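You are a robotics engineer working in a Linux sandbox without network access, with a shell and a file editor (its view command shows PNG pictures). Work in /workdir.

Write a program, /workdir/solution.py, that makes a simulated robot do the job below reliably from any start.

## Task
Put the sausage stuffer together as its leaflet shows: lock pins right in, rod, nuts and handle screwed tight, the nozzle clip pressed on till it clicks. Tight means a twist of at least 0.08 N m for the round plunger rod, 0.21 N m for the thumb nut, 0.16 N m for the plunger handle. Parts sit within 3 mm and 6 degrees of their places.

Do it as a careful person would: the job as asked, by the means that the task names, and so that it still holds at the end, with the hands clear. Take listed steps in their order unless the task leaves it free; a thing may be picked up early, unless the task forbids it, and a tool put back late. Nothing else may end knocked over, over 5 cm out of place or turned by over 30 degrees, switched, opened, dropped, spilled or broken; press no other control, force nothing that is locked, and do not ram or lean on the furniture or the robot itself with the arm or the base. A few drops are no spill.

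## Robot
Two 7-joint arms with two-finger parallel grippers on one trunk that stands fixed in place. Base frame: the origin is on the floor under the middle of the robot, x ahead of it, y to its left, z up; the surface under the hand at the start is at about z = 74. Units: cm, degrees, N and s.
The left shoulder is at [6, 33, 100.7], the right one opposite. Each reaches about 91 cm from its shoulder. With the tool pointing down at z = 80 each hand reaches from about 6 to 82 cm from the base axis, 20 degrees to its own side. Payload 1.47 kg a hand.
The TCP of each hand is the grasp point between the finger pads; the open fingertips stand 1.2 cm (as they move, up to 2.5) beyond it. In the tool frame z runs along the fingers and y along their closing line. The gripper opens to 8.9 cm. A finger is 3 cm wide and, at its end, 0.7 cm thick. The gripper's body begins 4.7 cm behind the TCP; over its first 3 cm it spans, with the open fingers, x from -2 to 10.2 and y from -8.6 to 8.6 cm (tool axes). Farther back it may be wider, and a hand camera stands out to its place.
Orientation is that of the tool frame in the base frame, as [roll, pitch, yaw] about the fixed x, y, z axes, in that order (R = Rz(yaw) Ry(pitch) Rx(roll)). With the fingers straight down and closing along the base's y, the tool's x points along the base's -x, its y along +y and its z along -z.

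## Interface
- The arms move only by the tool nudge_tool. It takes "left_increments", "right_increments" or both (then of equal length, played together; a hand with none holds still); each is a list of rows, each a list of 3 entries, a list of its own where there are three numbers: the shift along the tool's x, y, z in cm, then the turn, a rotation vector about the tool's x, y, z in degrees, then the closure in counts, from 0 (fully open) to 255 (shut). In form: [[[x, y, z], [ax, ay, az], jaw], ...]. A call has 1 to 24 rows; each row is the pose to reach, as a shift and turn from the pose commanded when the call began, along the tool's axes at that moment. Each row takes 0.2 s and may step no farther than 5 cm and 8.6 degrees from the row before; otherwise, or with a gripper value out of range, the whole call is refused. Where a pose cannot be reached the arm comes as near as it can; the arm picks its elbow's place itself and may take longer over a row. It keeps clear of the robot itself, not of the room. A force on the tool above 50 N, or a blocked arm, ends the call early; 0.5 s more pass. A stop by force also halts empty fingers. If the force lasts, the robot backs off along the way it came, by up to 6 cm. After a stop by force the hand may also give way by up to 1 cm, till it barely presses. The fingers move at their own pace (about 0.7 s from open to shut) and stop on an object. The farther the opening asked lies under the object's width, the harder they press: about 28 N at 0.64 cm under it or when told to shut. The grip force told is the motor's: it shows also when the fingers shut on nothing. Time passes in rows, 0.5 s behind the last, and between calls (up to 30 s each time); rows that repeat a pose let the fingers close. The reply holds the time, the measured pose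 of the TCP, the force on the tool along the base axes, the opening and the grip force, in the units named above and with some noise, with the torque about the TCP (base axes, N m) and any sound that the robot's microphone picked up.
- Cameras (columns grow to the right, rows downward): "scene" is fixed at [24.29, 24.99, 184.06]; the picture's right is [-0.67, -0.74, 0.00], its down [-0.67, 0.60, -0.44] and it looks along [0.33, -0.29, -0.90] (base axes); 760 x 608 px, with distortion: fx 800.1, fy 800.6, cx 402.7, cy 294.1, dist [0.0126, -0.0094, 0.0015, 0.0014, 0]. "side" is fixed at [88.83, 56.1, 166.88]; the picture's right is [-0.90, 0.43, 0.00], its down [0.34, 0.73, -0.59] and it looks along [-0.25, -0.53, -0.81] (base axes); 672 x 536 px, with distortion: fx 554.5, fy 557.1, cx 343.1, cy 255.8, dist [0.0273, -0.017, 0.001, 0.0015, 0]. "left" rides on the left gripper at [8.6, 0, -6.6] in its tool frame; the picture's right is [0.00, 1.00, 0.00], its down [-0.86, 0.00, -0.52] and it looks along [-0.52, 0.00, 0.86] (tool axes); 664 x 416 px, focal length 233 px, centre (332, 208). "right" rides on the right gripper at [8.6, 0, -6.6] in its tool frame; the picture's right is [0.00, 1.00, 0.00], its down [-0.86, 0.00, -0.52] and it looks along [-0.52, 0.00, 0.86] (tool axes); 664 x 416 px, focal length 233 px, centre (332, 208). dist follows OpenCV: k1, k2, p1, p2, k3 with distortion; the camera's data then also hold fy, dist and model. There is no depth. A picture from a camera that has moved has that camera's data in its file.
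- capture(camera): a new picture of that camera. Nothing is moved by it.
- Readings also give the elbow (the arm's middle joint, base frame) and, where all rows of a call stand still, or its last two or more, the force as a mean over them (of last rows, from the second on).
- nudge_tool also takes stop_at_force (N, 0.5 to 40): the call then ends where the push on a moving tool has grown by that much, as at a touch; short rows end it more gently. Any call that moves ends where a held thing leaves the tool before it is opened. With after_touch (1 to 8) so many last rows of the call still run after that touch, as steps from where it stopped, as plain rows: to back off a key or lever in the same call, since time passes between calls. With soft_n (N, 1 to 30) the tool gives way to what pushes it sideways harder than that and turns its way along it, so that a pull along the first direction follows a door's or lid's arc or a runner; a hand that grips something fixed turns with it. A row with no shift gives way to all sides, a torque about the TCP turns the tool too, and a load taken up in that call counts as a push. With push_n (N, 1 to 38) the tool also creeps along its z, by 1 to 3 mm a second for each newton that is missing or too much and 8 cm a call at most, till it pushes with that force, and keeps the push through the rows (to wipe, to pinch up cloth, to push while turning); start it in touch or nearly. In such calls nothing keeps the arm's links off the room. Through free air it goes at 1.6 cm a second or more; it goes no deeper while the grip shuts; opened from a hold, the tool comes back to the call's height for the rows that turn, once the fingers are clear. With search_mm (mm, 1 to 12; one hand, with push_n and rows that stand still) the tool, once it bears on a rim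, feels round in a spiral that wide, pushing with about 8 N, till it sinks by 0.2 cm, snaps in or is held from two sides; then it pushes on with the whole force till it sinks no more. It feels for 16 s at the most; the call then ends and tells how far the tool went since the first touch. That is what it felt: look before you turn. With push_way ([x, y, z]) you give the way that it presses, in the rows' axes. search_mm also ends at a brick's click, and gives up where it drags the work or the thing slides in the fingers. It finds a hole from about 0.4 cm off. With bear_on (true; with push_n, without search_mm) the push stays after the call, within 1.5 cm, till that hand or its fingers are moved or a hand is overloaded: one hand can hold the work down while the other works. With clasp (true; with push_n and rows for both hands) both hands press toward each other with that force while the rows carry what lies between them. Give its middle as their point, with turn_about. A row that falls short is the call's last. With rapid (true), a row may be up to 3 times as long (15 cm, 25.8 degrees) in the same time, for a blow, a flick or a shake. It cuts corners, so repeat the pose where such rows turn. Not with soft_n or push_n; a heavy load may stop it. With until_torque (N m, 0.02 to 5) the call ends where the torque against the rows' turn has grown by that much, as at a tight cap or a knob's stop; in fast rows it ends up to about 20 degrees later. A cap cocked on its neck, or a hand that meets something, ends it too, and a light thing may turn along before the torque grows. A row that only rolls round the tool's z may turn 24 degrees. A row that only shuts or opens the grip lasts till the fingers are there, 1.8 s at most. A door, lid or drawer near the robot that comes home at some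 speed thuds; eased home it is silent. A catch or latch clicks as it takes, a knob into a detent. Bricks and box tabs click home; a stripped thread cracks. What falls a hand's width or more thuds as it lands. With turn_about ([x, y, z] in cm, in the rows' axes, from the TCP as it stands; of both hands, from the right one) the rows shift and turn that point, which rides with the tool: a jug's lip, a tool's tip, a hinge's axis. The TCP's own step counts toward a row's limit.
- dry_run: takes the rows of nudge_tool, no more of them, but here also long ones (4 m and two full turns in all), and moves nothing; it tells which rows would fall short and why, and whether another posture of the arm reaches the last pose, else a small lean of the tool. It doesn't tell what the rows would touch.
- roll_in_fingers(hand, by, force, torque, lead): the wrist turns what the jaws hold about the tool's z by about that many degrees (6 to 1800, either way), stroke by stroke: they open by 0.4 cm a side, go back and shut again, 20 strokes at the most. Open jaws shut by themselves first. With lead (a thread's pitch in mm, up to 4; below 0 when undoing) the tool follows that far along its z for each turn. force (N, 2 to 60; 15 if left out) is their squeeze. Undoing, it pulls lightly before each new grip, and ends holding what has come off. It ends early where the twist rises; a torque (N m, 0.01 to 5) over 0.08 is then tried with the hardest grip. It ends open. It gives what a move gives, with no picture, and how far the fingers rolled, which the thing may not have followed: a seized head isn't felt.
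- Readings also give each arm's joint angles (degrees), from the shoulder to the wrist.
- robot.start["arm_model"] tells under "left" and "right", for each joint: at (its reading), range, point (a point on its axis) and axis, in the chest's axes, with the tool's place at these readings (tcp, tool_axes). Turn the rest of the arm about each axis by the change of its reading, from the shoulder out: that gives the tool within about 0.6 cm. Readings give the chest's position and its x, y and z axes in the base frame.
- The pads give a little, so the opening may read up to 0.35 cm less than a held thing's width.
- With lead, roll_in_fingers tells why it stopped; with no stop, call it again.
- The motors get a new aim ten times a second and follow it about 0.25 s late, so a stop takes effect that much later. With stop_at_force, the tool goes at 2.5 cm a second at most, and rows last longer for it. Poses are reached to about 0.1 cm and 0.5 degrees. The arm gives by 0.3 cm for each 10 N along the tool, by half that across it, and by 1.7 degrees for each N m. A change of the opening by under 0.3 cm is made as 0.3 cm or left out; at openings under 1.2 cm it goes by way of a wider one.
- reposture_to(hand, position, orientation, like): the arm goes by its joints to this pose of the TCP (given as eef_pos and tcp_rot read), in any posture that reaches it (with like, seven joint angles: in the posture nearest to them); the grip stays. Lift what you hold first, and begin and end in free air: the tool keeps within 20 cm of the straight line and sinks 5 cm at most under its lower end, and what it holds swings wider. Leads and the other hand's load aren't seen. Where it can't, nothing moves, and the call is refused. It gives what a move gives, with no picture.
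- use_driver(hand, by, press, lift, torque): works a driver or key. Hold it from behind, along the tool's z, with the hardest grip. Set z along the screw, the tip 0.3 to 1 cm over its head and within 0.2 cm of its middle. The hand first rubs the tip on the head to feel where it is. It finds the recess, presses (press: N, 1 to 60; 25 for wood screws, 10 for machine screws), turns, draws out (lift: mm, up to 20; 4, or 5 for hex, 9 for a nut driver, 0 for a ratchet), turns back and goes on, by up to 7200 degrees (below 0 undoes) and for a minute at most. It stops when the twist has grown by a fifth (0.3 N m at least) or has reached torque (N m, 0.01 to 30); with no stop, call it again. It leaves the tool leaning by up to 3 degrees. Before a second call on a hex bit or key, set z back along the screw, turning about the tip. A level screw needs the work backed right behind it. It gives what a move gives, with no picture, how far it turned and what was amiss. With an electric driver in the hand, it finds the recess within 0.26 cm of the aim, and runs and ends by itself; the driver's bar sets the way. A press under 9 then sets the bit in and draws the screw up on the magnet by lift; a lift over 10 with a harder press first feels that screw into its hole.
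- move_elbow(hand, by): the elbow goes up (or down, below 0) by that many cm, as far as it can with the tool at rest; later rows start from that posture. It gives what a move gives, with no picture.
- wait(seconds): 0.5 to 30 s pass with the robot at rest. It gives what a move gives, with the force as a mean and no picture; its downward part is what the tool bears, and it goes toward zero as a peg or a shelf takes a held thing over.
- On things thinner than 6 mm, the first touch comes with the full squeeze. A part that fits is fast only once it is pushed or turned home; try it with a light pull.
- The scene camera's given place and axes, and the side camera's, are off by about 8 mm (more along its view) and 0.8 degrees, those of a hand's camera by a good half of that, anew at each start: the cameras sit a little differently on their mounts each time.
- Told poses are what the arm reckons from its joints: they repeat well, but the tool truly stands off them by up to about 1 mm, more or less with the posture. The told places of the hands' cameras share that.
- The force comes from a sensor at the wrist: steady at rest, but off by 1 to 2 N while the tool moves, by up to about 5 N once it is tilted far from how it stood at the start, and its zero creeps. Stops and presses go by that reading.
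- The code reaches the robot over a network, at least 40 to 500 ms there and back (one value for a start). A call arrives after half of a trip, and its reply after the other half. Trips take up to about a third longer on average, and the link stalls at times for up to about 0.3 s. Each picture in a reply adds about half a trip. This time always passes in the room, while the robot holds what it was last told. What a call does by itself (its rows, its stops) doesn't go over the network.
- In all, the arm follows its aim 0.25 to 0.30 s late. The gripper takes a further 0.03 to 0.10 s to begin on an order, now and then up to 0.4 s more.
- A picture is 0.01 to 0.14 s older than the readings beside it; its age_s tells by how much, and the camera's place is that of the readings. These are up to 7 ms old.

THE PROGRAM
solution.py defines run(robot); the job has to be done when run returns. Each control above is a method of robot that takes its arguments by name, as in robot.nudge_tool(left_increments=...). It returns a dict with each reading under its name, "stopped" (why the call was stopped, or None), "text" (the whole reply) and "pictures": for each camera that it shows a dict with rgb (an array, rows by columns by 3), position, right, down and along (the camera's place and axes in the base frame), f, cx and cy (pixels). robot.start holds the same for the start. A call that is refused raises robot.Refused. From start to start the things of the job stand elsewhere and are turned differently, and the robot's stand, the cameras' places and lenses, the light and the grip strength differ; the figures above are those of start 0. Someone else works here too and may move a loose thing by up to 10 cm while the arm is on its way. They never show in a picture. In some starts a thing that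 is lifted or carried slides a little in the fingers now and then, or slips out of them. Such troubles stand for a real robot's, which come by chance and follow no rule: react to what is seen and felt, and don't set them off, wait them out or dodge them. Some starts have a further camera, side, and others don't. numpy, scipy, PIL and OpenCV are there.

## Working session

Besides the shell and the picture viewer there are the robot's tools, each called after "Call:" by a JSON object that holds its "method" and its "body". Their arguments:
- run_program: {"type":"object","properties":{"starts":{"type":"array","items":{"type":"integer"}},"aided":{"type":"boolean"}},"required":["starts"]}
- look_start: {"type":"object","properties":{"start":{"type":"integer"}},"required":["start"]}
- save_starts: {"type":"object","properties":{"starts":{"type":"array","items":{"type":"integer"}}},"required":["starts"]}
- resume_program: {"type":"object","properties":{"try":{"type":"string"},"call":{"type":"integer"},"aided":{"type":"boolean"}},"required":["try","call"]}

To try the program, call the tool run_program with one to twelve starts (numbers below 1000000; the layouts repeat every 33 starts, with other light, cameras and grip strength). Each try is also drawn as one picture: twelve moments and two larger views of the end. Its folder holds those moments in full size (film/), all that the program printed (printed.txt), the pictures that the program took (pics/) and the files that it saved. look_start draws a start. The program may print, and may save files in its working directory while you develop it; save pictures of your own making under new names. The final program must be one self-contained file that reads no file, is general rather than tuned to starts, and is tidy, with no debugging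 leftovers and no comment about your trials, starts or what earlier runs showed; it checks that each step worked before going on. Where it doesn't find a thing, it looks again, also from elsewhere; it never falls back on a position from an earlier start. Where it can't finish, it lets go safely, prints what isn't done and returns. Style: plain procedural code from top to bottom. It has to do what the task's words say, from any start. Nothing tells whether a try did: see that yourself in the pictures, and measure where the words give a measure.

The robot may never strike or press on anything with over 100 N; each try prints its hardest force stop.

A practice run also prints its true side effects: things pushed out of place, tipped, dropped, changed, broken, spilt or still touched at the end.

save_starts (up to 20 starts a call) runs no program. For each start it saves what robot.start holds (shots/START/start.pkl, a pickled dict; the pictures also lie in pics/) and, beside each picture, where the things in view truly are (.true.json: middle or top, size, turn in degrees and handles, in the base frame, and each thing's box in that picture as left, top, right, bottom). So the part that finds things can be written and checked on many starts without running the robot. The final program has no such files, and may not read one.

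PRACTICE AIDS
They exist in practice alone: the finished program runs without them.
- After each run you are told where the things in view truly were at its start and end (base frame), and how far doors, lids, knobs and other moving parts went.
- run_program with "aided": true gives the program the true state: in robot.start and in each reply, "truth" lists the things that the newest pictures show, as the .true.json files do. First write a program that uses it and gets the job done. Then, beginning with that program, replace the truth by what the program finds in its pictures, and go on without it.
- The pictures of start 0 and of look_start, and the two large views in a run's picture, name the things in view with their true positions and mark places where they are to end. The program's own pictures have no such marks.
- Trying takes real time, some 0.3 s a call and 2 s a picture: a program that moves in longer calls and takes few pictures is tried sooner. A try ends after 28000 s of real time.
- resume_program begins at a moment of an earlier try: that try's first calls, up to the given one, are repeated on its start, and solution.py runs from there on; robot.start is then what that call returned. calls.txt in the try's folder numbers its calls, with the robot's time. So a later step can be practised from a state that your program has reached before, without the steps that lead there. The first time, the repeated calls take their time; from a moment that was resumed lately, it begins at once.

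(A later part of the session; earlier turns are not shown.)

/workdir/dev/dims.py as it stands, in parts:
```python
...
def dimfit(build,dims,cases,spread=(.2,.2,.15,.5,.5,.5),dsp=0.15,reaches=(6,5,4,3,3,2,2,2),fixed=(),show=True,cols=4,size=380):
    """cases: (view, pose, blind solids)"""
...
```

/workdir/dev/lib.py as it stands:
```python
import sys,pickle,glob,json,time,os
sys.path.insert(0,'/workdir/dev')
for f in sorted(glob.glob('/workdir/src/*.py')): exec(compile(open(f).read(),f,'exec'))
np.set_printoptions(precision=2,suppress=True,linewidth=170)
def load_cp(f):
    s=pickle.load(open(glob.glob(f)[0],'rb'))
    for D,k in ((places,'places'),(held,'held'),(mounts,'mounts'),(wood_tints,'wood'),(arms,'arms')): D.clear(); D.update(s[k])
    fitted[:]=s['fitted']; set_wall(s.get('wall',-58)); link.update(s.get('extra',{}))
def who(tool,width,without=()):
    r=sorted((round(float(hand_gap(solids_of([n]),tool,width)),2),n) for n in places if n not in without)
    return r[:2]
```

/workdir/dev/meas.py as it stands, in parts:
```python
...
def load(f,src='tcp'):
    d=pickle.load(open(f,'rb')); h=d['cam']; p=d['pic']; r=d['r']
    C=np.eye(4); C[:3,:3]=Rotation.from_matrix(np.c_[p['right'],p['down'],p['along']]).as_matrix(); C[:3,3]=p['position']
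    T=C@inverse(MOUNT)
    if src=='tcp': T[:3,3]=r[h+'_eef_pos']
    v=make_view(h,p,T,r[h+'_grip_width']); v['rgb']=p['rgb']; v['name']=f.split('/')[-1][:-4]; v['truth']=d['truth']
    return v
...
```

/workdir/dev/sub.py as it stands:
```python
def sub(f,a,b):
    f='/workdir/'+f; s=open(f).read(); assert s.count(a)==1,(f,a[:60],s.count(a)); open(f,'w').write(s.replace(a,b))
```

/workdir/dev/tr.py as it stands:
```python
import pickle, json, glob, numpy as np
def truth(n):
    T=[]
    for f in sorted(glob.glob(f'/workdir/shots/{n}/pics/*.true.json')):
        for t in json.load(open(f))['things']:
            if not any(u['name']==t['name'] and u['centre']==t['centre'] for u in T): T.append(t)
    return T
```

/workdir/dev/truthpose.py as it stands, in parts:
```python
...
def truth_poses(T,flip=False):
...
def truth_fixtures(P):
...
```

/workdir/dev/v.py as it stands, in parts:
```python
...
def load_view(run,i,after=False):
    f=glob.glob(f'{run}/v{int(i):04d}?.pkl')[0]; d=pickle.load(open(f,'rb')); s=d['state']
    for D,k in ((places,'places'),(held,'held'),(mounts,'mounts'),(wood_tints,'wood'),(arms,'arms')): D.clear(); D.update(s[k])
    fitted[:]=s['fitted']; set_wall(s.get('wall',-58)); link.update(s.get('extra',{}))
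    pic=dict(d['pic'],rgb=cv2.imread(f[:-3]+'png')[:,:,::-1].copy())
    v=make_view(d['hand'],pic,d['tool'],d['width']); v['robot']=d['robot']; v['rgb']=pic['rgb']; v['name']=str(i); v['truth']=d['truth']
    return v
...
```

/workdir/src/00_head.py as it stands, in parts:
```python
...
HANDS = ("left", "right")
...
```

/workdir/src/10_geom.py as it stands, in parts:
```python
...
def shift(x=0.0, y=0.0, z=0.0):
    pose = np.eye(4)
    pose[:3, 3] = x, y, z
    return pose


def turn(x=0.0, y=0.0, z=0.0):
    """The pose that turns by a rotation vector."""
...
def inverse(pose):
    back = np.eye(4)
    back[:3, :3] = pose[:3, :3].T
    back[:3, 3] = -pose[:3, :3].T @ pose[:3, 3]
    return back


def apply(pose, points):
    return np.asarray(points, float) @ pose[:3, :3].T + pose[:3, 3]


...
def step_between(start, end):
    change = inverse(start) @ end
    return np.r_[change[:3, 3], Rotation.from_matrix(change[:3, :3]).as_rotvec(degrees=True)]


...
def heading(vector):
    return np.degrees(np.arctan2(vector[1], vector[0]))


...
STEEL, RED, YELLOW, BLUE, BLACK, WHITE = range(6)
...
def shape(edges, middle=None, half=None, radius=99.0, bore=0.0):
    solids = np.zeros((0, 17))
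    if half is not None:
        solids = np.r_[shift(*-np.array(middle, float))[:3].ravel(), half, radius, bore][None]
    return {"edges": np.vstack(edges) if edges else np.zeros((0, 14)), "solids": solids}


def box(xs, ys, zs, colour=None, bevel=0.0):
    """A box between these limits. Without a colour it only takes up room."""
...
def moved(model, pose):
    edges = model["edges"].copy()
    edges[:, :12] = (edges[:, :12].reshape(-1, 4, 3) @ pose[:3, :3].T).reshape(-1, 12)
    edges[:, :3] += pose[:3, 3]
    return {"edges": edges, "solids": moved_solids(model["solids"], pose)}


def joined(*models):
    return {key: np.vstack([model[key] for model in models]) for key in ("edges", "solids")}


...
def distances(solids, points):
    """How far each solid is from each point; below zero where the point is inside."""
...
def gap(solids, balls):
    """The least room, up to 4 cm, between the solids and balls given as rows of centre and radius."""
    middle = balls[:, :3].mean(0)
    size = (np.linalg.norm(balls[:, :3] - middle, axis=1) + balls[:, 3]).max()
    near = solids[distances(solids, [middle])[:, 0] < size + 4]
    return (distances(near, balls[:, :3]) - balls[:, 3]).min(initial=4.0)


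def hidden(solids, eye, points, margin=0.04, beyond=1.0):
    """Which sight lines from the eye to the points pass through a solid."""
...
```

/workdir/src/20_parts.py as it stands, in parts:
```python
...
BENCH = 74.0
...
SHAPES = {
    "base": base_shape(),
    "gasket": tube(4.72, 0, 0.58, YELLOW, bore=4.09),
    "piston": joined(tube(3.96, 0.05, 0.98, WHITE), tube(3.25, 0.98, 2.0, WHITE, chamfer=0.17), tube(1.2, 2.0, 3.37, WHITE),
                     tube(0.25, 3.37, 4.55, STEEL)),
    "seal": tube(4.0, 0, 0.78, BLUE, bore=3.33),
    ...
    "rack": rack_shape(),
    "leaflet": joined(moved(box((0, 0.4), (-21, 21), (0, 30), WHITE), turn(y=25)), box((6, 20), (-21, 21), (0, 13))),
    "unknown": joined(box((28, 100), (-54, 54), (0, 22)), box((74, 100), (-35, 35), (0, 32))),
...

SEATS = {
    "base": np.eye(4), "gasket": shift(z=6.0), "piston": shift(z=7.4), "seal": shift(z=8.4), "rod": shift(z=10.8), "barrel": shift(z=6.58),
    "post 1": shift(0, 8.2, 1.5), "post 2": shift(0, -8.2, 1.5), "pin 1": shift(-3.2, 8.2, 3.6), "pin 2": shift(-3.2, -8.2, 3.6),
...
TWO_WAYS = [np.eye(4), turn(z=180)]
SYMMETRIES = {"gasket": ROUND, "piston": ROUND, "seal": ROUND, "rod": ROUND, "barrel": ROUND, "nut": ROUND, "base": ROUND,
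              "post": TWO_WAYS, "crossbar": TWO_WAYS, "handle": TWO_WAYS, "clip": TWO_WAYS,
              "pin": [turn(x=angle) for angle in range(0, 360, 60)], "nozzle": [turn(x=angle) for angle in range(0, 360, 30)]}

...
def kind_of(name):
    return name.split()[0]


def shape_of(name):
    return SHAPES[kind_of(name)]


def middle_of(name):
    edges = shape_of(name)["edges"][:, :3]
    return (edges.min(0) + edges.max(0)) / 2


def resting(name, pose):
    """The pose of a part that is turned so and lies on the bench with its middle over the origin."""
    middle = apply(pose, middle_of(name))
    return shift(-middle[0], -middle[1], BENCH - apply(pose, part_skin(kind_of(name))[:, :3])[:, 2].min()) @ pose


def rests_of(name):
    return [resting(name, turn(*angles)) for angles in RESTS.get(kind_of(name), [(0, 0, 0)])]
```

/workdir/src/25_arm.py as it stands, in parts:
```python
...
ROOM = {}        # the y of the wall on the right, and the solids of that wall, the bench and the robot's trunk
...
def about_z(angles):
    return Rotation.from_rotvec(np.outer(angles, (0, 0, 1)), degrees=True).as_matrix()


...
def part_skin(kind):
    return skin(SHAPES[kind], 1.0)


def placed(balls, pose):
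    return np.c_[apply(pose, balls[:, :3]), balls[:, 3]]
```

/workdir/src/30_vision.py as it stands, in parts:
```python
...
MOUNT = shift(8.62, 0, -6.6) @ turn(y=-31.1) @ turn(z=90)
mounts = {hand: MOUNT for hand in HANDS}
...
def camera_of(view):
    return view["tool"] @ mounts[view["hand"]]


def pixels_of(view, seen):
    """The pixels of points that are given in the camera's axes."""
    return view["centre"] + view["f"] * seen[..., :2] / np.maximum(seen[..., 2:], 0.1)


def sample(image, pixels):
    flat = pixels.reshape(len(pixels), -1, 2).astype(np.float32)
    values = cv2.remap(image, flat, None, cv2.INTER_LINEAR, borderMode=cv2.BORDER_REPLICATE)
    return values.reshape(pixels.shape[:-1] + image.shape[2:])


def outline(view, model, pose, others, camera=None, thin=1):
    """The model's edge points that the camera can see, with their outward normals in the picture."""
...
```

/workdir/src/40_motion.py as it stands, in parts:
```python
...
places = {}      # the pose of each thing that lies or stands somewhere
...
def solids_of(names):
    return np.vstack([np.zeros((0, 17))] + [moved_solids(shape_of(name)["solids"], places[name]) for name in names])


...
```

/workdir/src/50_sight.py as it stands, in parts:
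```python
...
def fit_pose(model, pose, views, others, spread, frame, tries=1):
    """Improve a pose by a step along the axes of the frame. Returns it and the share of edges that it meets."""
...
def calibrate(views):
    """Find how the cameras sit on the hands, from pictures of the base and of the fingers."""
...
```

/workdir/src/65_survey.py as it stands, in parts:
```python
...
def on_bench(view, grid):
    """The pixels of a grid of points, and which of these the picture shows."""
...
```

View /workdir/tmp/a.png

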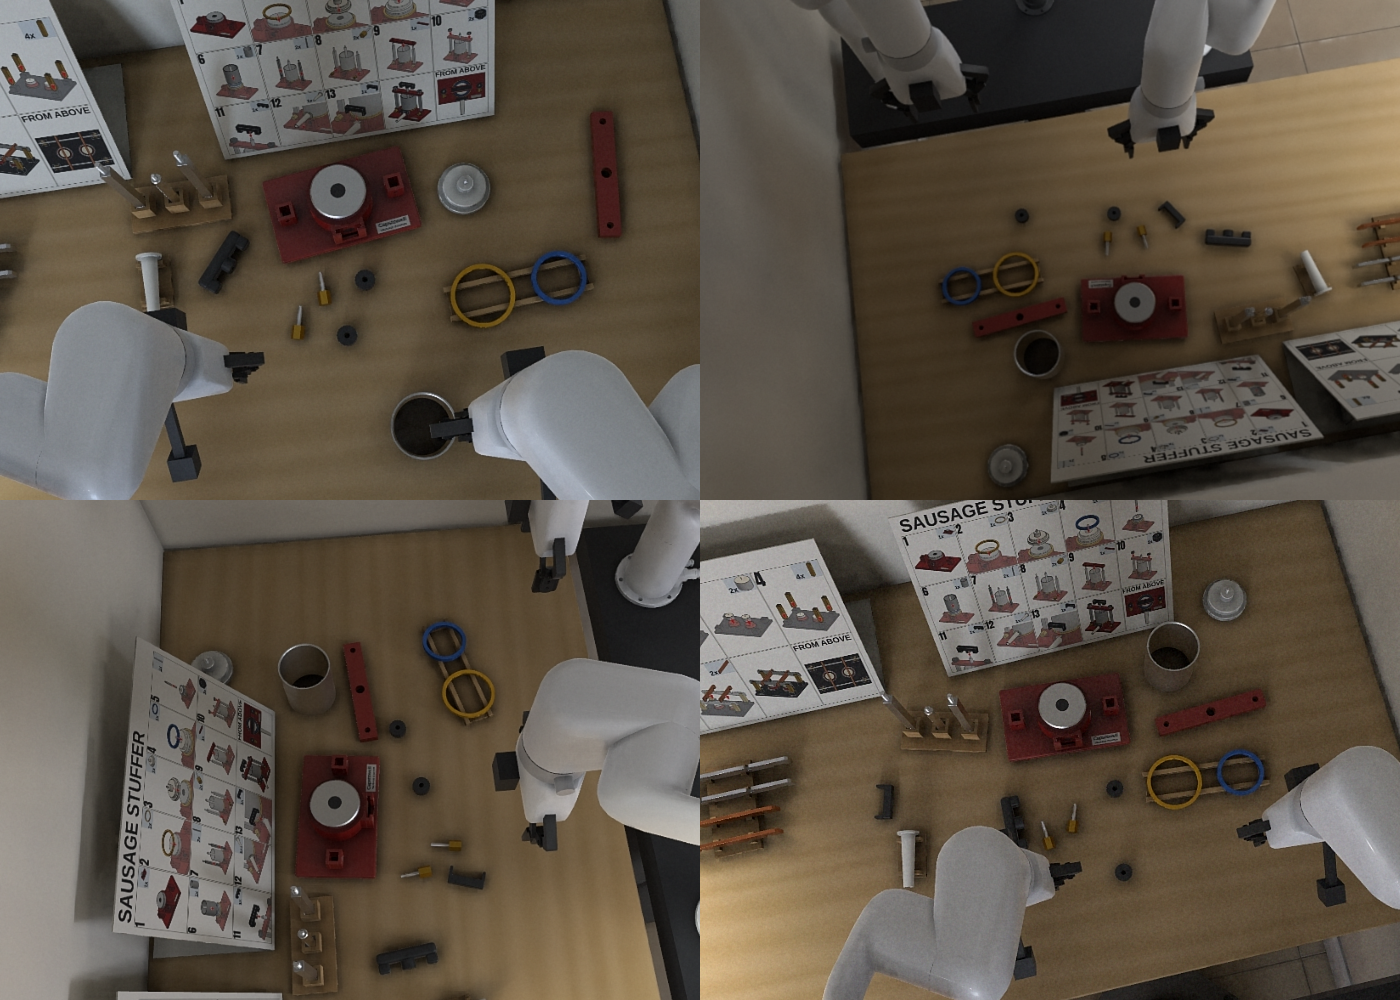

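```bash
cd /workdir && cat > src/66_locate.py <<'E'


# ---------------------------------------------------------------- finding the things

CELL = 4.0
IN_CELL = np.array([(x, y, 0) for x, y in itertools.product(np.arange(-1.75, 2, 0.5), repeat=2)])


def edge_maps(view):
    """For eight outward directions and each colour, how clearly the picture shows such an edge near every other pixel."""
    planes = cv2.GaussianBlur(np.dstack([view["shades"], view["colours"]]), (0, 0), 0.7)
    down, right = np.gradient(planes, axis=(0, 1))
    maps = []
    for cosine, sine in about_z(np.arange(0, 360, 45))[:, :2, 0].astype(np.float32):
        out, along = cosine * right + sine * down, cosine * down[..., :3] - sine * right[..., :3]
        clear = np.maximum(np.linalg.norm(out[..., :3], axis=2) - 0.7 * np.linalg.norm(along, axis=2), 0) / (planes[..., 0] + 12)
        tint = 0.3 + 0.9 * np.clip(-3 * out[..., 3:], -0.2, 0.8)
        tint[..., STEEL] = 0.7
        maps.append(cv2.GaussianBlur(cv2.dilate(tint * (clear / (clear + 0.04))[..., None], np.ones((3, 3))), (0, 0), 1.3)[::2, ::2])
    return np.array(maps)


def views_of(point, views, others, count):
    """The nearest views that show a point."""
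    showing = [view for view in views if on_bench(view, point[None])[1][0] and not hidden(others, camera_of(view)[:3, 3], point[None])[0]]
    return sorted(showing, key=lambda view: np.linalg.norm(camera_of(view)[:3, 3] - point))[:count]


def support(model, pose, views):
    """How well the pictures bear out a pose, for each small shift of it within its cell."""
    total, count = np.zeros(len(IN_CELL)), 12
    for view in views:
        if "maps" not in view:
            view["maps"] = edge_maps(view)
        edge = outline(view, model, pose, model["solids"][:0], thin=1 + len(model["edges"]) // 160)
        pixels = pixels_of(view, apply(inverse(camera_of(view)), apply(pose, edge["points"]) + IN_CELL[:, None]))
        columns, rows = np.clip(pixels / 2 + 0.5, 0, np.array(view["maps"].shape[2:0:-1]) - 1).astype(int).transpose(2, 0, 1)
        total += view["maps"][np.round(heading(edge["normals"].T) / 45).astype(int) % 8, rows, columns, edge["colour"]].sum(1)
        count += len(edge["points"])
    return total / count


def turned_rests(name, rests):
    """These rests in all headings that look different."""
    kind, poses = kind_of(name), []
    size = np.linalg.norm(part_skin(kind)[:, :3] - middle_of(name), axis=1).max()
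    for rest in rests:
        twins = [heading((rest @ twin @ inverse(rest))[:, 0]) % 360 for twin in SYMMETRIES.get(kind, ()) if (rest @ twin @ inverse(rest))[2, 2] > 0.999]
        period = min([angle for angle in twins if angle > 1 and kind != "base"], default=360)
        count = 1 if period < 20 else int(period * np.clip(size / 90, 1 / 22, 1 / 8)) + 1
        poses += [turn(z=period * step / count) @ rest for step in range(count)]
    return poses


def sweep(name, poses, views, others, cells):
    """The likeliest places of a thing, turned in one of these ways, the best first."""
    model, found = shape_of(name), []
    colour = np.bincount(model["edges"][:, 13].astype(int))[1:].argmax() + 1 if model["edges"][:, 13].any() else STEEL
    for x, y in cells:
        point = apply(shift(x, y) @ poses[0], middle_of(name))
        near = views_of(point + Z, views, others, 3)
        if near and (colour == STEEL or len(poses) < 5 or np.mean(
                [sample(view["colours"][..., colour].copy(), on_bench(view, point + IN_CELL * 1.5)[0])for view in near], axis=0).max() > 0.35):
            for pose in poses:
                scores = support(model, shift(x, y) @ pose, near)
                found.append((scores.max(), shift(*IN_CELL[scores.argmax()] + (x, y, 0)) @ pose))
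    best = []
    for score, pose in sorted(found, key=lambda pair: -pair[0])[:400]:
        if len(best) < 8 and gap(others, placed(part_skin(kind_of(name)), pose)) > -0.6 and all(
                np.linalg.norm(step_between(other, pose) / (1, 1, 1, 15, 15, 15)) > 1.5 for _, other in best):
            best.append((score, pose))
    return best


def judged(name, pose, views, others, spread=(0.6, 0.6, 0.1, 0.5, 0.5, 6)):
    """Fit a thing to the nearest pictures. Returns its pose and how well they show it."""
    middle = apply(pose, middle_of(name))
    return fit_pose(shape_of(name), pose, views_of(middle + Z, views, others, 5), others, spread, shift(*middle), 2)
E
python3 - <<'E'
exec(open('/workdir/dev/sub.py').read())
sub('src/20_parts.py','''joined(moved(box((0, 0.4), (-21, 21), (0, 30), WHITE), turn(y=25)), box((6, 20), (-21, 21), (0, 13))),''','''joined(moved(box((0, 0.3), (-21.5, 21.5), (0, 30.7), WHITE), shift(z=0.25) @ turn(y=33.5)), box((0, 18), (-21.5, 21.5), (0, 0.3))),''')
E
cat > tmp/d1.py <<'E'
__name__='x'; exec(open('/workdir/dev/v.py').read())
exec(open('/workdir/dev/truthpose.py').read())
from tr import truth
def survey_views(run):
    ids=sorted(int(os.path.basename(f)[1:5]) for f in glob.glob(f'/workdir/runs/{run}/v0*.pkl'))[1:]
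    V=[load_view('/workdir/runs/'+run,i) for i in ids]; places.clear(); mounts.update({h:MOUNT for h in HANDS}); return V
def err(name,pose,P):
    c=[(np.linalg.norm(apply(pose,middle_of(name))-apply(p,middle_of(name))),n) for n,p in P.items() if kind_of(n)==kind_of(name)]
    d,n=min(c); p=P[n]; sy=TWO_WAYS[:1] if name=='base' else SYMMETRIES.get(kind_of(name),[np.eye(4)])
    return f"{d:.1f}/{min(np.linalg.norm(step_between(p@t,pose)[3:]) for t in sy):.0f}"
E
cat > tmp/d2.py <<'E'
exec(open('/workdir/tmp/d1.py').read())
run=sys.argv[1]; n=int(run.split('start')[1]); V=survey_views(run); P=truth_poses(truth(n)); B=V[:8]
cells=list(itertools.product(np.arange(28,96,CELL),np.arange(ROOM['wall']+3,52,CELL)))
t=time.time(); c=sweep('base',turned_rests('base',rests_of('base')),B,solids_of([]),cells); print('base',round(time.time()-t,1),[(round(s,2),err('base',p,P)) for s,p in c])
places['base']=c[0][1]; print(calibrate(B),err('base',places['base'],P),[step_between(MOUNT,mounts[h]) for h in HANDS])
print([round(judged('base',places['base']@t,B,solids_of([]))[1],2) for t in TWO_WAYS])
print(calibrate(V),err('base',places['base'],P),[step_between(MOUNT,mounts[h]) for h in HANDS])
R={'gasket':1.2,'seal':1.2,'post':0.8,'rod':0.8}
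for name in ['leaflet 1','leaflet 2','post 1','post 2','rod','barrel','piston','nozzle','gasket','seal','crossbar','handle','clip','pin 1','pin 2','nut 1','nut 2']:
    k=kind_of(name); t=time.time(); others=solids_of(places); cl=cells
    if k=='leaflet': poses=[resting(name,turn(z=a)) for a in range(-12,13,3)]; cl=list(itertools.product(np.arange(80,100,CELL),np.arange(-30,80,CELL)))
    elif k in R: poses=turned_rests(name,[shift(z=R[k])@resting(name,np.eye(4))])
    elif k=='nozzle': poses=turned_rests(name,[shift(4.6,0,BENCH+2.8)])
    else: poses=turned_rests(name,rests_of(name)[:1 if k in('barrel','piston','nut','crossbar','clip') else 2])
    c=sweep(name,poses,B,others,cl); t1=time.time()
    r=[judged(name,p,V,others) for s,p in c]
    print(name,len(poses),f'{t1-t:.1f}+{time.time()-t1:.1f}s',' | '.join(f"{s:.2f} {sh:.2f} "+(err(name,q,P) if k!='leaflet' else str(q[:2,3].round())) for (s,p),(q,sh) in list(zip(c,r))[:6]),flush=True)
    if r: places[name]=max(r,key=lambda x:x[1])[0]
pickle.dump((places,mounts),open(f'/workdir/tmp/found_{n}.pkl','wb'))
E
OMP_NUM_THREADS=1 python3 tmp/d2.py 035_start4
```

```text
base 19.0 [(np.float64(0.48), '0.4/1'), (np.float64(0.46), '0.4/179'), (np.float64(0.36), '27.2/24'), (np.float64(0.36), '0.8/23'), (np.float64(0.35), '0.4/157'), (np.float64(0.35), '0.3/24'), (np.float64(0.35), '23.4/165'), (np.float64(0.35), '23.8/1')]
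0.8104032790598401 0.1/0 [array([-0.23,  0.52,  0.37, -0.39,  0.19,  0.64]), array([-0.07,  0.24, -0.29,  0.27,  0.44, -0.39])]
[np.float64(0.83), np.float64(0.76)]
0.7962168040083273 0.0/0 [array([-0.19,  0.53,  0.42, -0.39,  0.13,  0.67]), array([ 0.02,  0.33, -0.19,  0.38,  0.36, -0.42])]
leaflet 1 9 4.9+1.8s 0.39 0.67 [79. 49.] | 0.37 0.67 [79. 49.] | 0.32 0.68 [79. 49.] | 0.32 0.44 [74. 48.] | 0.31 0.36 [85. 51.] | 0.31 0.54 [80. -8.]
leaflet 2 9 3.6+1.1s 0.32 0.68 [79. 49.] | 0.32 0.36 [74. 48.] | 0.31 0.54 [80. -8.] | 0.29 0.36 [72. 68.] | 0.28 0.60 [79. 52.] | 0.28 0.43 [79. 75.]
post 1 20 32.5+1.2s 0.44 0.42 9.7/52 | 0.44 0.42 9.5/13 | 0.43 0.41 9.5/77 | 0.43 0.41 10.7/83 | 0.42 0.43 10.6/6 | 0.42 0.41 9.7/38
post 2 20 31.2+0.8s 0.43 0.00 8.7/63 | 0.42 0.00 8.7/27 | 0.42 0.77 0.1/89 | 0.41 0.00 8.7/81 | 0.41 0.76 0.1/1 | 0.41 0.37 9.7/51
rod 1 2.8+1.3s 0.42 0.46 9.3/1 | 0.41 0.68 0.1/0 | 0.41 0.44 16.5/0 | 0.40 0.68 6.5/0 | 0.39 0.46 8.2/0 | 0.38 0.33 36.0/0
barrel 1 2.7+1.5s 0.49 0.84 0.2/4 | 0.38 0.42 60.6/4 | 0.36 0.29 52.3/4 | 0.35 0.39 71.5/4 | 0.35 0.46 61.3/4 | 0.35 0.33 49.6/4
piston 1 2.8+2.1s 0.50 0.73 0.1/6 | 0.42 0.36 19.6/6 | 0.37 0.27 14.8/6 | 0.35 0.27 16.0/6 | 0.35 0.27 19.3/6 | 0.35 0.28 15.7/6
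nozzle 20 13.6+1.5s 0.56 0.82 0.1/0 | 0.39 0.37 0.6/175 | 0.38 0.20 45.4/78 | 0.37 0.00 21.0/162 | 0.37 0.24 45.3/88 | 0.37 0.42 19.4/94
gasket 1 2.9+2.1s 0.65 0.90 0.1/5 | 0.31 0.24 11.5/5 | 0.27 0.87 0.1/5 | 0.26 0.17 73.7/5 | 0.26 0.17 36.5/5 | 0.26 0.00 16.4/5
seal 1 2.7+1.7s 0.70 0.80 0.1/5 | 0.30 0.27 11.6/5 | 0.28 0.00 19.2/5 | 0.26 0.16 35.8/5 | 0.25 0.15 35.8/5 | 0.25 0.17 38.1/5
crossbar 20 6.8+1.6s 0.64 0.95 0.1/0 | 0.46 0.95 0.1/0 | 0.46 0.95 0.1/0 | 0.42 0.00 40.7/73 | 0.39 0.49 7.0/0 | 0.39 0.47 6.9/1
handle 30 8.6+1.9s 0.51 0.64 0.2/180 | 0.41 0.48 0.2/0 | 0.41 0.41 0.5/90 | 0.37 0.40 1.8/180 | 0.35 0.38 0.5/90 | 0.34 0.36 3.8/179
clip 17 4.7+1.5s 0.53 0.79 0.1/180 | 0.35 0.79 0.1/180 | 0.35 0.22 63.3/78 | 0.35 0.27 64.3/26 | 0.34 0.50 0.3/0 | 0.34 0.14 46.7/96
pin 1 17 3.6+1.3s 0.54 0.84 0.1/1 | 0.51 0.82 0.1/0 | 0.46 0.80 0.1/1 | 0.44 0.32 24.7/98 | 0.44 0.29 24.0/89 | 0.44 0.26 24.6/80
pin 2 17 3.0+1.4s 0.54 0.85 0.1/1 | 0.51 0.82 0.1/0 | 0.46 0.80 0.1/1 | 0.44 0.32 24.7/98 | 0.44 0.29 24.0/89 | 0.44 0.26 24.6/80
nut 1 1 2.6+1.5s 0.58 0.94 0.1/6 | 0.57 0.77 0.1/2 | 0.47 0.41 20.3/6 | 0.40 0.38 30.6/2 | 0.38 0.25 35.8/6 | 0.38 0.28 37.0/6
nut 2 1 2.6+1.4s 0.58 0.95 0.1/6 | 0.57 0.77 0.1/2 | 0.47 0.41 20.3/6 | 0.40 0.38 30.6/2 | 0.38 0.25 35.8/6 | 0.38 0.28 37.0/6
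```

```bash
cd /workdir && cat > src/66_locate.py <<'E'


# ---------------------------------------------------------------- finding the things

CELL = 4.0
IN_CELL = np.array([(x, y, 0) for x, y in itertools.product(np.arange(-1.75, 2, 0.5), repeat=2)])
RAISED = {"gasket": 1.2, "seal": 1.2, "nozzle": 1.0, "post": 0.8, "rod": 0.8}      # by their rails, cradle and rack
WELL_SEEN = 0.55


def edge_maps(view):
    """For eight outward directions and each colour, how clearly the picture shows such an edge near every other pixel."""
    if "maps" not in view:
        planes = cv2.GaussianBlur(np.dstack([view["shades"], view["colours"]]), (0, 0), 0.7)
        down, right = np.gradient(planes, axis=(0, 1))
        maps = []
        for cosine, sine in about_z(np.arange(0, 360, 45))[:, :2, 0].astype(np.float32):
            out, along = cosine * right + sine * down, cosine * down[..., :3] - sine * right[..., :3]
            clear = np.maximum(np.linalg.norm(out[..., :3], axis=2) - 0.7 * np.linalg.norm(along, axis=2), 0) / (planes[..., 0] + 12)
            tint = 0.3 + 0.9 * np.clip(-3 * out[..., 3:], -0.2, 0.8)
            tint[..., STEEL] = 0.7
            maps.append(cv2.GaussianBlur(cv2.dilate(tint * (clear / (clear + 0.04))[..., None], np.ones((3, 3))), (0, 0), 1.3)[::2, ::2])
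        view["maps"] = np.array(maps) - 0.6 * cv2.GaussianBlur(np.mean(maps, axis=0), (0, 0), 4)
    return view["maps"]


def map_index(view, points):
    pixels = pixels_of(view, apply(inverse(camera_of(view)), points))[..., ::-1]
    return np.moveaxis(np.clip(pixels / 2 + 0.5, 0, np.array(edge_maps(view).shape[1:3]) - 1).astype(int), -1, 0)


def views_of(point, views, others, count):
    """The nearest views that show a point."""
    showing = [view for view in views if on_bench(view, point[None])[1][0] and not hidden(others, camera_of(view)[:3, 3], point[None])[0]]
    return sorted(showing, key=lambda view: np.linalg.norm(camera_of(view)[:3, 3] - point))[:count]


def support(model, pose, views):
    """How well the pictures bear out a pose, for each small shift of it within its cell."""
    total, count = np.zeros(len(IN_CELL)), 12
    for view in views:
        edge = outline(view, model, pose, model["solids"][:0], thin=1 + len(model["edges"]) // 160)
        rows, columns = map_index(view, apply(pose, edge["points"]) + IN_CELL[:, None])
        total += edge_maps(view)[np.round(heading(edge["normals"].T) / 45).astype(int) % 8, rows, columns, edge["colour"]].sum(1)
        count += len(edge["points"])
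    return total / count


def turned(name, rests):
    """These rests in all headings that look different."""
    kind, poses = kind_of(name), []
    size = np.linalg.norm(part_skin(kind)[:, :3] - middle_of(name), axis=1).max()
    for rest in rests:
        twins = [rest @ twin @ inverse(rest) for twin in SYMMETRIES.get(kind, ()) if kind != "base"]
        period = min([heading(twin[:, 0]) % 360 for twin in twins[1:] if twin[2, 2] > 0.999], default=360)
        count = 1 if period < 20 else int(period * np.clip(size / 90, 1 / 22, 1 / 9)) + 1
        poses += [turn(z=period * step / count) @ rest for step in range(count)]
    return poses


def taken_up(name, pose):
    """Whether another thing is known to be where this one would lie."""
    others = solids_of(other for other in places if other not in (name, "rack", "rails", "cradle"))
    return np.mean(distances(others, apply(pose, part_skin(kind_of(name))[:, :3])).min(0, initial=9) < 0.15) > 0.3


def sweep(name, poses, views, xs=(28, 98), ys=(-60, 54)):
    """The likeliest places of a thing that lies in one of these poses, the best first."""
    model, others, found = shape_of(name), solids_of(other for other in places if other != name), []
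    colour = np.bincount(model["edges"][:, 13].astype(int), minlength=6).dot(np.diag((0.01, 1, 1, 1, 1, 1))).argmax()
    for x, y in itertools.product(np.arange(*xs, CELL), np.arange(max(ys[0], ROOM["wall"] + 3), ys[1], CELL)):
        point = apply(shift(x, y) @ poses[0], middle_of(name))
        near = views_of(point + Z, views, others, 3)
        if near and (len(poses) < 5 or np.mean([edge_maps(view)[(..., *map_index(view, point + 1.7 * IN_CELL), colour)].max() for view in near]) > 0.3):
            for pose in poses:
                scores = support(model, shift(x, y) @ pose, near)
                found.append((scores.max(), shift(*IN_CELL[scores.argmax()] + (x, y, 0)) @ pose))
    best = []
    for score, pose in sorted(found, key=lambda pair: -pair[0]):
        if len(best) < 8 and all(np.linalg.norm(step_between(other, pose) / (1, 1, 1, 15, 15, 15)) > 1.5 for _, other in best) and not taken_up(name, pose):
            best.append((score, pose))
    return best


def judged(name, pose, views, spread=(0.6, 0.6, 0.1, 0.5, 0.5, 6)):
    """Fit a thing to the nearest pictures. Returns its pose and how well they show it."""
    middle, others = apply(pose, middle_of(name)), solids_of(other for other in places if other != name)
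    pose, share = fit_pose(shape_of(name), pose, views_of(middle + Z, views, others, 5), others, spread, shift(*middle), 2)
    return pose, 0.0 if taken_up(name, pose) else share
E
python3 - <<'E'
exec(open('/workdir/dev/sub.py').read())
sub('src/20_parts.py','''
SEATS = {''','''IN_RACK = {"post 1": shift(0, 5, 0.8), "rod": shift(0, 0, 0.8), "post 2": shift(0, -5, 0.8)}
SHAPES["full_rack"] = joined(SHAPES["rack"], *(moved(SHAPES[name.split()[0]], pose) for name, pose in IN_RACK.items()))

SEATS = {''')
sub('src/20_parts.py','''"clip": TWO_WAYS,
''','''"clip": TWO_WAYS, "full_rack": TWO_WAYS,
''')
E
cat > tmp/d2.py <<'E'
exec(open('/workdir/tmp/d1.py').read())
run=sys.argv[1]; n=int(run.split('start')[1]); V=survey_views(run); P=truth_poses(truth(n)); B=V[:8]; P['full_rack']=truth_fixtures(P)['rack']
t=time.process_time(); c=sweep('base',turned('base',rests_of('base')),B); print('base',round(time.process_time()-t,1),*[f"{s:.2f} "+err('base',p,P) for s,p in c[:4]])
places['base']=c[0][1]; print(round(calibrate(B),2),err('base',places['base'],P),[round(float(judged('base',places['base']@t,B)[1]),2) for t in TWO_WAYS]); calibrate(V)
for name in ['leaflet 1','leaflet 2','full_rack','barrel','piston','nozzle','gasket','seal','crossbar','handle','clip','pin 1','pin 2','nut 1','nut 2']:
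    k=kind_of(name); t=time.process_time(); kw={}
    if k=='leaflet': poses=[resting(name,turn(z=a)) for a in range(-12,13,3)]; kw=dict(xs=(80,100),ys=(-30,84))
    elif k in RAISED: poses=turned(name,[shift(z=RAISED[k])@resting(name,np.eye(4))])
    else: poses=turned(name,rests_of(name)[:1 if k in('barrel','piston','nut','crossbar','clip') else 2])
    c=sweep(name,poses,B,**kw); t1=time.process_time()
    r=[judged(name,p,B) for s,p in c]
    print(name,f'{t1-t:.0f}+{time.process_time()-t1:.0f}s',' | '.join(f"{s:.2f} {sh:.2f} "+(err(name,q,P) if k!='leaflet' else str(q[:2,3].round())) for (s,p),(q,sh) in list(zip(c,r))[:3]),'rest',round(max([x[1] for x in r[3:]],default=0),2),flush=True)
    if r: places[name]=max(r,key=lambda x:x[1])[0]
pickle.dump((places,mounts),open(f'/workdir/tmp/found_{n}.pkl','wb'))
E
OMP_NUM_THREADS=1 python3 tmp/d2.py 035_start4; OMP_NUM_THREADS=1 python3 tmp/d2.py 034_start2; cat tmp/f2.out
```

```text
base 18.3 0.30 0.4/2 0.29 0.3/177 0.21 0.7/16 0.19 0.4/133
0.81 0.1/0 [0.83, 0.76]
leaflet 1 3+1s 0.24 0.74 [79. 49.] | 0.22 0.54 [80. -8.] | 0.21 0.47 [73. 48.] rest 0.72
leaflet 2 3+1s 0.22 0.54 [80. -8.] | 0.21 0.42 [73. 48.] | 0.20 0.00 [79. 49.] rest 0.57
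full_rack 22+3s 0.26 0.81 0.1/0 | 0.21 0.81 0.1/0 | 0.20 0.46 8.0/77 rest 0.73
barrel 2+1s 0.36 0.84 0.2/4 | 0.20 0.42 60.6/4 | 0.18 0.38 71.5/4 rest 0.49
piston 2+1s 0.38 0.70 0.1/6 | 0.27 0.36 19.6/6 | 0.20 0.32 16.0/6 rest 0.36
nozzle 10+1s 0.44 0.82 0.2/0 | 0.30 0.16 20.9/160 | 0.29 0.38 0.6/175 rest 0.82
gasket 2+1s 0.52 0.85 0.1/5 | 0.21 0.24 11.5/5 | 0.18 0.00 16.4/5 rest 0.83
seal 2+1s 0.56 0.80 0.1/5 | 0.19 0.00 11.6/5 | 0.19 0.00 19.6/5 rest 0.19
crossbar 4+1s 0.53 0.96 0.1/0 | 0.36 0.96 0.1/0 | 0.36 0.96 0.2/0 rest 0.49
handle 8+1s 0.39 0.74 0.2/180 | 0.31 0.57 0.2/0 | 0.30 0.49 0.5/90 rest 0.56
clip 5+1s 0.43 0.79 0.1/180 | 0.26 0.78 0.1/179 | 0.26 0.78 0.1/180 rest 0.51
pin 1 2+1s 0.42 0.90 0.1/0 | 0.38 0.90 0.1/0 | 0.30 0.61 3.0/179 rest 0.91
pin 2 2+1s 0.38 0.90 0.1/0 | 0.30 0.61 3.0/179 | 0.29 0.36 25.5/110 rest 0.42
nut 1 2+1s 0.46 0.95 0.1/6 | 0.45 0.95 0.1/2 | 0.21 0.32 19.1/2 rest 0.38
nut 2 2+1s 0.46 0.95 0.1/6 | 0.21 0.32 19.1/2 | 0.21 0.34 58.1/2 rest 0.38
base 14.5 0.34 0.3/178 0.31 0.3/2 0.21 0.3/156 0.19 0.3/142
0.77 0.1/180 [0.75, 0.84]
leaflet 1 3+1s 0.24 0.74 [79. 60.] | 0.22 0.46 [79. 70.] | 0.20 0.67 [79. 59.] rest 0.6
leaflet 2 2+1s 0.18 0.46 [81.  4.] | 0.17 0.53 [81.  4.] | 0.17 0.46 [72. 78.] rest 0.33
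full_rack 20+2s 0.27 0.84 0.1/0 | 0.24 0.84 0.1/0 | 0.20 0.48 7.8/81 rest 0.84
barrel 2+1s 0.33 0.81 0.1/3 | 0.20 0.41 54.9/3 | 0.19 0.29 23.3/3 rest 0.47
piston 2+1s 0.40 0.81 0.1/7 | 0.28 0.40 18.6/7 | 0.20 0.30 23.4/7 rest 0.28
nozzle 11+1s 0.38 0.74 0.1/0 | 0.35 0.44 0.4/175 | 0.27 0.74 0.1/0 rest 0.41
gasket 2+1s 0.56 0.84 0.2/4 | 0.21 0.24 11.4/4 | 0.19 0.00 23.4/4 rest 0.84
seal 2+1s 0.63 0.80 0.0/4 | 0.20 0.00 18.3/4 | 0.20 0.00 11.4/4 rest 0.8
crossbar 4+1s 0.56 0.87 0.0/0 | 0.38 0.86 0.0/0 | 0.34 0.61 1.2/0 rest 0.48
handle 10+1s 0.36 0.83 0.3/180 | 0.25 0.46 3.9/179 | 0.23 0.42 0.1/0 rest 0.41
clip 5+1s 0.42 0.76 0.1/179 | 0.24 0.52 0.1/0 | 0.24 0.51 0.1/0 rest 0.74
pin 1 2+1s 0.42 0.92 0.1/1 | 0.39 0.92 0.1/1 | 0.32 0.31 26.8/91 rest 0.35
pin 2 2+1s 0.42 0.92 0.1/1 | 0.32 0.31 26.8/91 | 0.31 0.34 27.6/64 rest 0.35
nut 1 2+1s 0.53 0.96 0.0/2 | 0.46 0.93 0.1/2 | 0.21 0.33 57.2/2 rest 0.36
nut 2 2+1s 0.46 0.93 0.1/2 | 0.21 0.33 57.2/2 | 0.20 0.00 23.9/2 rest 0.36
0 cpu67 pin2:l0 v nut2:r0 v |59,0| gasket:r4 piston:r1 seal:r4 rod:l1 barrel:r5 post2:l1 post1:l1 pin1:l4 pin2:l5 crossb:r0 nut1:l1 nut2:r1 handle:l1 >1 nozzle:l2 clip:l3
1 cpu70 pin2:l0 v nut2:l0 v gasket:r2 v |59,2| gasket:r2 piston:r0 seal:r4 rod:l1 barrel:r5 post2:l1 post1:l1 pin1:l5 pin2:r6 crossb:r0 nut1:l1 nut2:r1 handle:l2 >1 nozzle:l2 clip:l2 ['SHORT nozzle left 1.63 [-18.   6.  12. 152.  -1.   7. 175.]', 'SHORT nozzle left 0.7 [-16.   6.  10. 152.   0.   7. 175.]']
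2 cpu59 pin1:l0 v pin2:l0 v nut1:l0 v |57,5| gasket:r4 piston:r0 seal:r4 rod:l1 barrel:r5 post2:l1 post1:l1 pin1:l4 pin2:l5 crossb:r0 nut1:l1 nut2:r3 handle:l2 >1 nozzle:l1 clip:l3
3 cpu32 pin1:l0 v pin2:l0 v nut2:r0 v |59,0| gasket:r4 piston:r0 seal:r4 rod:l1 barrel:r5 post2:l1 post1:l1 pin1:l6 pin2:l6 FAIL pin 2: the left arm cannot reach where it should go
4 cpu62 pin1:l0 v pin2:l0 v nut2:r0 v |60,-3| gasket:r4 piston:r0 seal:r4 rod:l2 barrel:r5 post2:l2 post1:l1 pin1:l4 pin2:r9 crossb:r0 nut1:l1 nut2:r0 v nut2:r1 handle:l1 >1 nozzle:l2 clip:l3
5 cpu38 pin1:l0 v pin2:l0 v nut2:l0 v |57,7| gasket:r4 piston:r0 seal:r5 rod:l1 barrel:r5 post2:l1 post1:l1 pin1:l4 pin2:l7 FAIL pin 2: the left arm has no clear way
6 cpu32 pin2:l0 v nut2:r0 v barrel:r0 v |61,0| gasket:r4 piston:r0 seal:r4 rod:l1 barrel:r5 post2:l2 post1:l1 pin1:l4 pin2:r6 FAIL pin 2: the right arm cannot reach where it should go
7 cpu57 pin2:l0 v nut1:l0 v nut2:r0 v gasket:r2 v |61,0| gasket:r2 piston:r0 seal:r4 rod:l1 barrel:r5 post2:l2 post1:l1 pin1:l3 pin2:r4 crossb:r0 nut1:l1 nut2:r1 handle:l2 >1 nozzle:l1 clip:l3
8 cpu64 pin1:l0 v pin2:l0 v |60,0| gasket:r4 piston:r0 seal:r4 rod:l2 barrel:r5 post2:l2 post1:l1 pin1:l3 pin2:r3 crossb:r0 nut1:l1 nut2:r1 handle:l1 >1 nozzle:l2 clip:l2
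9 cpu57 pin1:l0 v pin2:l0 v nut2:l0 v |56,8| gasket:r4 piston:r0 seal:r5 rod:l1 barrel:r5 post2:l1 post1:l1 pin1:l4 pin2:l9 crossb:r1 nut1:l4 nut2:l1 handle:l2 >1 nozzle:l2 clip:l3
10 cpu66 pin1:l0 v pin2:l0 v |56,7| gasket:r4 piston:r0 seal:r5 rod:l1 barrel:r5 post2:l1 post1:l1 pin1:l3 pin2:r6 crossb:r0 nut1:l2 nut2:r1 handle:l2 >1 nozzle:l2 clip:l3
11 cpu64 pin1:l0 v pin2:l0 v nut1:l0 v |56,6| gasket:r4 piston:r0 seal:r5 rod:l1 barrel:r5 post2:l1 post1:l1 pin1:l4 pin2:r8 crossb:r1 nut1:l1 nut2:r1 handle:l2 >1 nozzle:l2 clip:l3
12 cpu33 pin2:l0 v nut1:r0 v |57,4| gasket:r4 piston:r0 seal:r4 rod:l1 barrel:r5 post2:l1 post1:l1 pin1:l4 pin2:r6 FAIL pin 2: the right arm has no clear way
13 cpu53 gasket:r2 v barrel:r0 v |63,0| gasket:r2 piston:r0 seal:r4 rod:l2 barrel:r5 post2:l3 post1:l1 pin1:l4 pin2:r3 crossb:r1 nut1:l1 nut2:r1 handle:l3 >2 nozzle:l2 clip:l2
14 cpu55 pin1:l0 v pin2:l0 v nut2:r0 v |56,7| gasket:r4 piston:r0 seal:r5 rod:l9 >0 barrel:r5 post2:l2 post1:l2 pin1:l4 pin2:r5 crossb:r0 nut1:l2 nut2:r1 handle:l2 >1 nozzle:l2 clip:l4 ['SHORT pin 1 left 7.44 [  13.    8.   -1.  154.   -2.    3. -175.]', 'SHORT pin 1 left 0.2 [  10.    8.    1.  154.   -4.    3. -175.]', 'SHORT pin 1 left 1.06 [   7.    4.    4.  154.   -3.    7. -175.]']
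15 cpu65 nut1:l0 v nut2:r0 v crossb:r3 v |59,1| gasket:r4 piston:r2 seal:r4 rod:l1 barrel:r5 post2:l1 post1:l1 pin1:l4 pin2:r5 crossb:r0 nut1:l1 nut2:r1 handle:l2 >1 nozzle:l2 clip:l3
16 cpu15 handle:l0 v pin1:l1 v pin2:l0 v nut2:r0 v gasket:r2 v |56,10| gasket:r2 piston:r2 seal:r5 rod:l2 barrel:r5 post2:l1 post1:l1 pin1:l9 FAIL pin 1: the left arm cannot reach where it should go
17 cpu60 pin1:l0 v pin2:l0 v nut1:r0 v |58,2| gasket:r4 piston:r1 seal:r4 rod:l1 barrel:r5 post2:l1 post1:l1 pin1:l4 pin2:r5 crossb:r0 nut1:l1 nut2:r3 handle:l1 >1 nozzle:l3 clip:l3
18 cpu53 pin1:l0 v pin2:r0 v |59,-1| gasket:r4 piston:r0 seal:r4 rod:l2 barrel:r5 post2:l2 post1:l1 pin1:l4 pin2:r6 crossb:r0 nut1:l1 nut2:r1 handle:l1 >1 nozzle:l2 FAIL clip: no hand can get at the clip
19 cpu48 pin1:l0 v pin2:l0 v |56,7| gasket:r4 piston:r0 seal:r5 rod:l1 barrel:r5 post2:l1 post1:l1 pin1:l3 pin2:l8 crossb:r0 nut1:l3 nut2:r1 handle:l2 >1 nozzle:l2 clip:l3 v clip:r8
20 cpu31 clip:l0 v pin1:l0 v pin2:r0 v nut1:r0 v |56,6| gasket:r4 piston:r1 seal:r4 rod:l9 >0 barrel:r5 post2:l2 post1:l2 pin1:l9 FAIL pin 1: the left arm cannot reach where it should go
21 cpu28 pin1:l0 v pin2:l0 v |56,8| gasket:r4 piston:r0 seal:r5 rod:l1 barrel:r5 post2:l1 post1:l1 pin1:l7 pin2:r6 FAIL pin 2: the right arm cannot reach where it should go
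22 cpu29 pin1:l0 v pin2:l0 v nut1:l0 v nut2:r0 v |56,7| gasket:r4 piston:r0 seal:r5 rod:l1 barrel:r5 post2:l1 post1:l1 pin1:l4 pin2:l9 FAIL pin 2: the left arm cannot reach where it should go
```

```bash
cd /workdir && cat > tmp/d3.py <<'E'
exec(open('/workdir/dev/dims.py').read())
exec(open('/workdir/tmp/d1.py').read())
for which in ('own','other'):
  C=[]
  for run,n in (('035_start4',4),('034_start2',2)):
    V=survey_views(run); pl,mo=pickle.load(open(f'/workdir/tmp/found_{n}.pkl','rb')); places.update(pl); mounts.update(mo)
    name=sorted(['leaflet 1','leaflet 2'],key=lambda k:pl[k][1,3])[which=='other']
    for v in V[:8]:
        v['cam']=camera_of(v); b=np.vstack([solids_of(o for o in places if o!=name),v['robot']])
        if len(outline(v,shape_of(name),pl[name],b)['points'])>120: C.append((v,pl[name],b))
  def build(d): return moved(box((0,0.3),(-d['w'],d['w']),(0,d['h']),WHITE),shift(z=d['z'])@turn(y=d['lean']*10))
  dimfit(build,dict(w=21.5,h=30.7,z=0.25,lean=3.35),C,spread=(.1,.1,.01,.01,.01,.2),dsp=0.5,reaches=(9,7,5,4,3,2,2),cols=4,size=330,show=which=='own')
E
OMP_NUM_THREADS=1 python3 tmp/d3.py
```

```text
inl 0.585 {'w': 21.363, 'h': 29.442, 'z': 0.217, 'lean': 3.259}
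pose offsets mean [ 0.04 -0.03 -0.    0.    0.   -0.05] sd [0.05 0.11 0.   0.   0.   0.14]
inl 0.734 {'w': 21.577, 'h': 29.805, 'z': 0.132, 'lean': 3.114}
pose offsets mean [ 0.06 -0.12 -0.   -0.    0.   -0.13] sd [0.09 0.16 0.   0.   0.   0.11]
```

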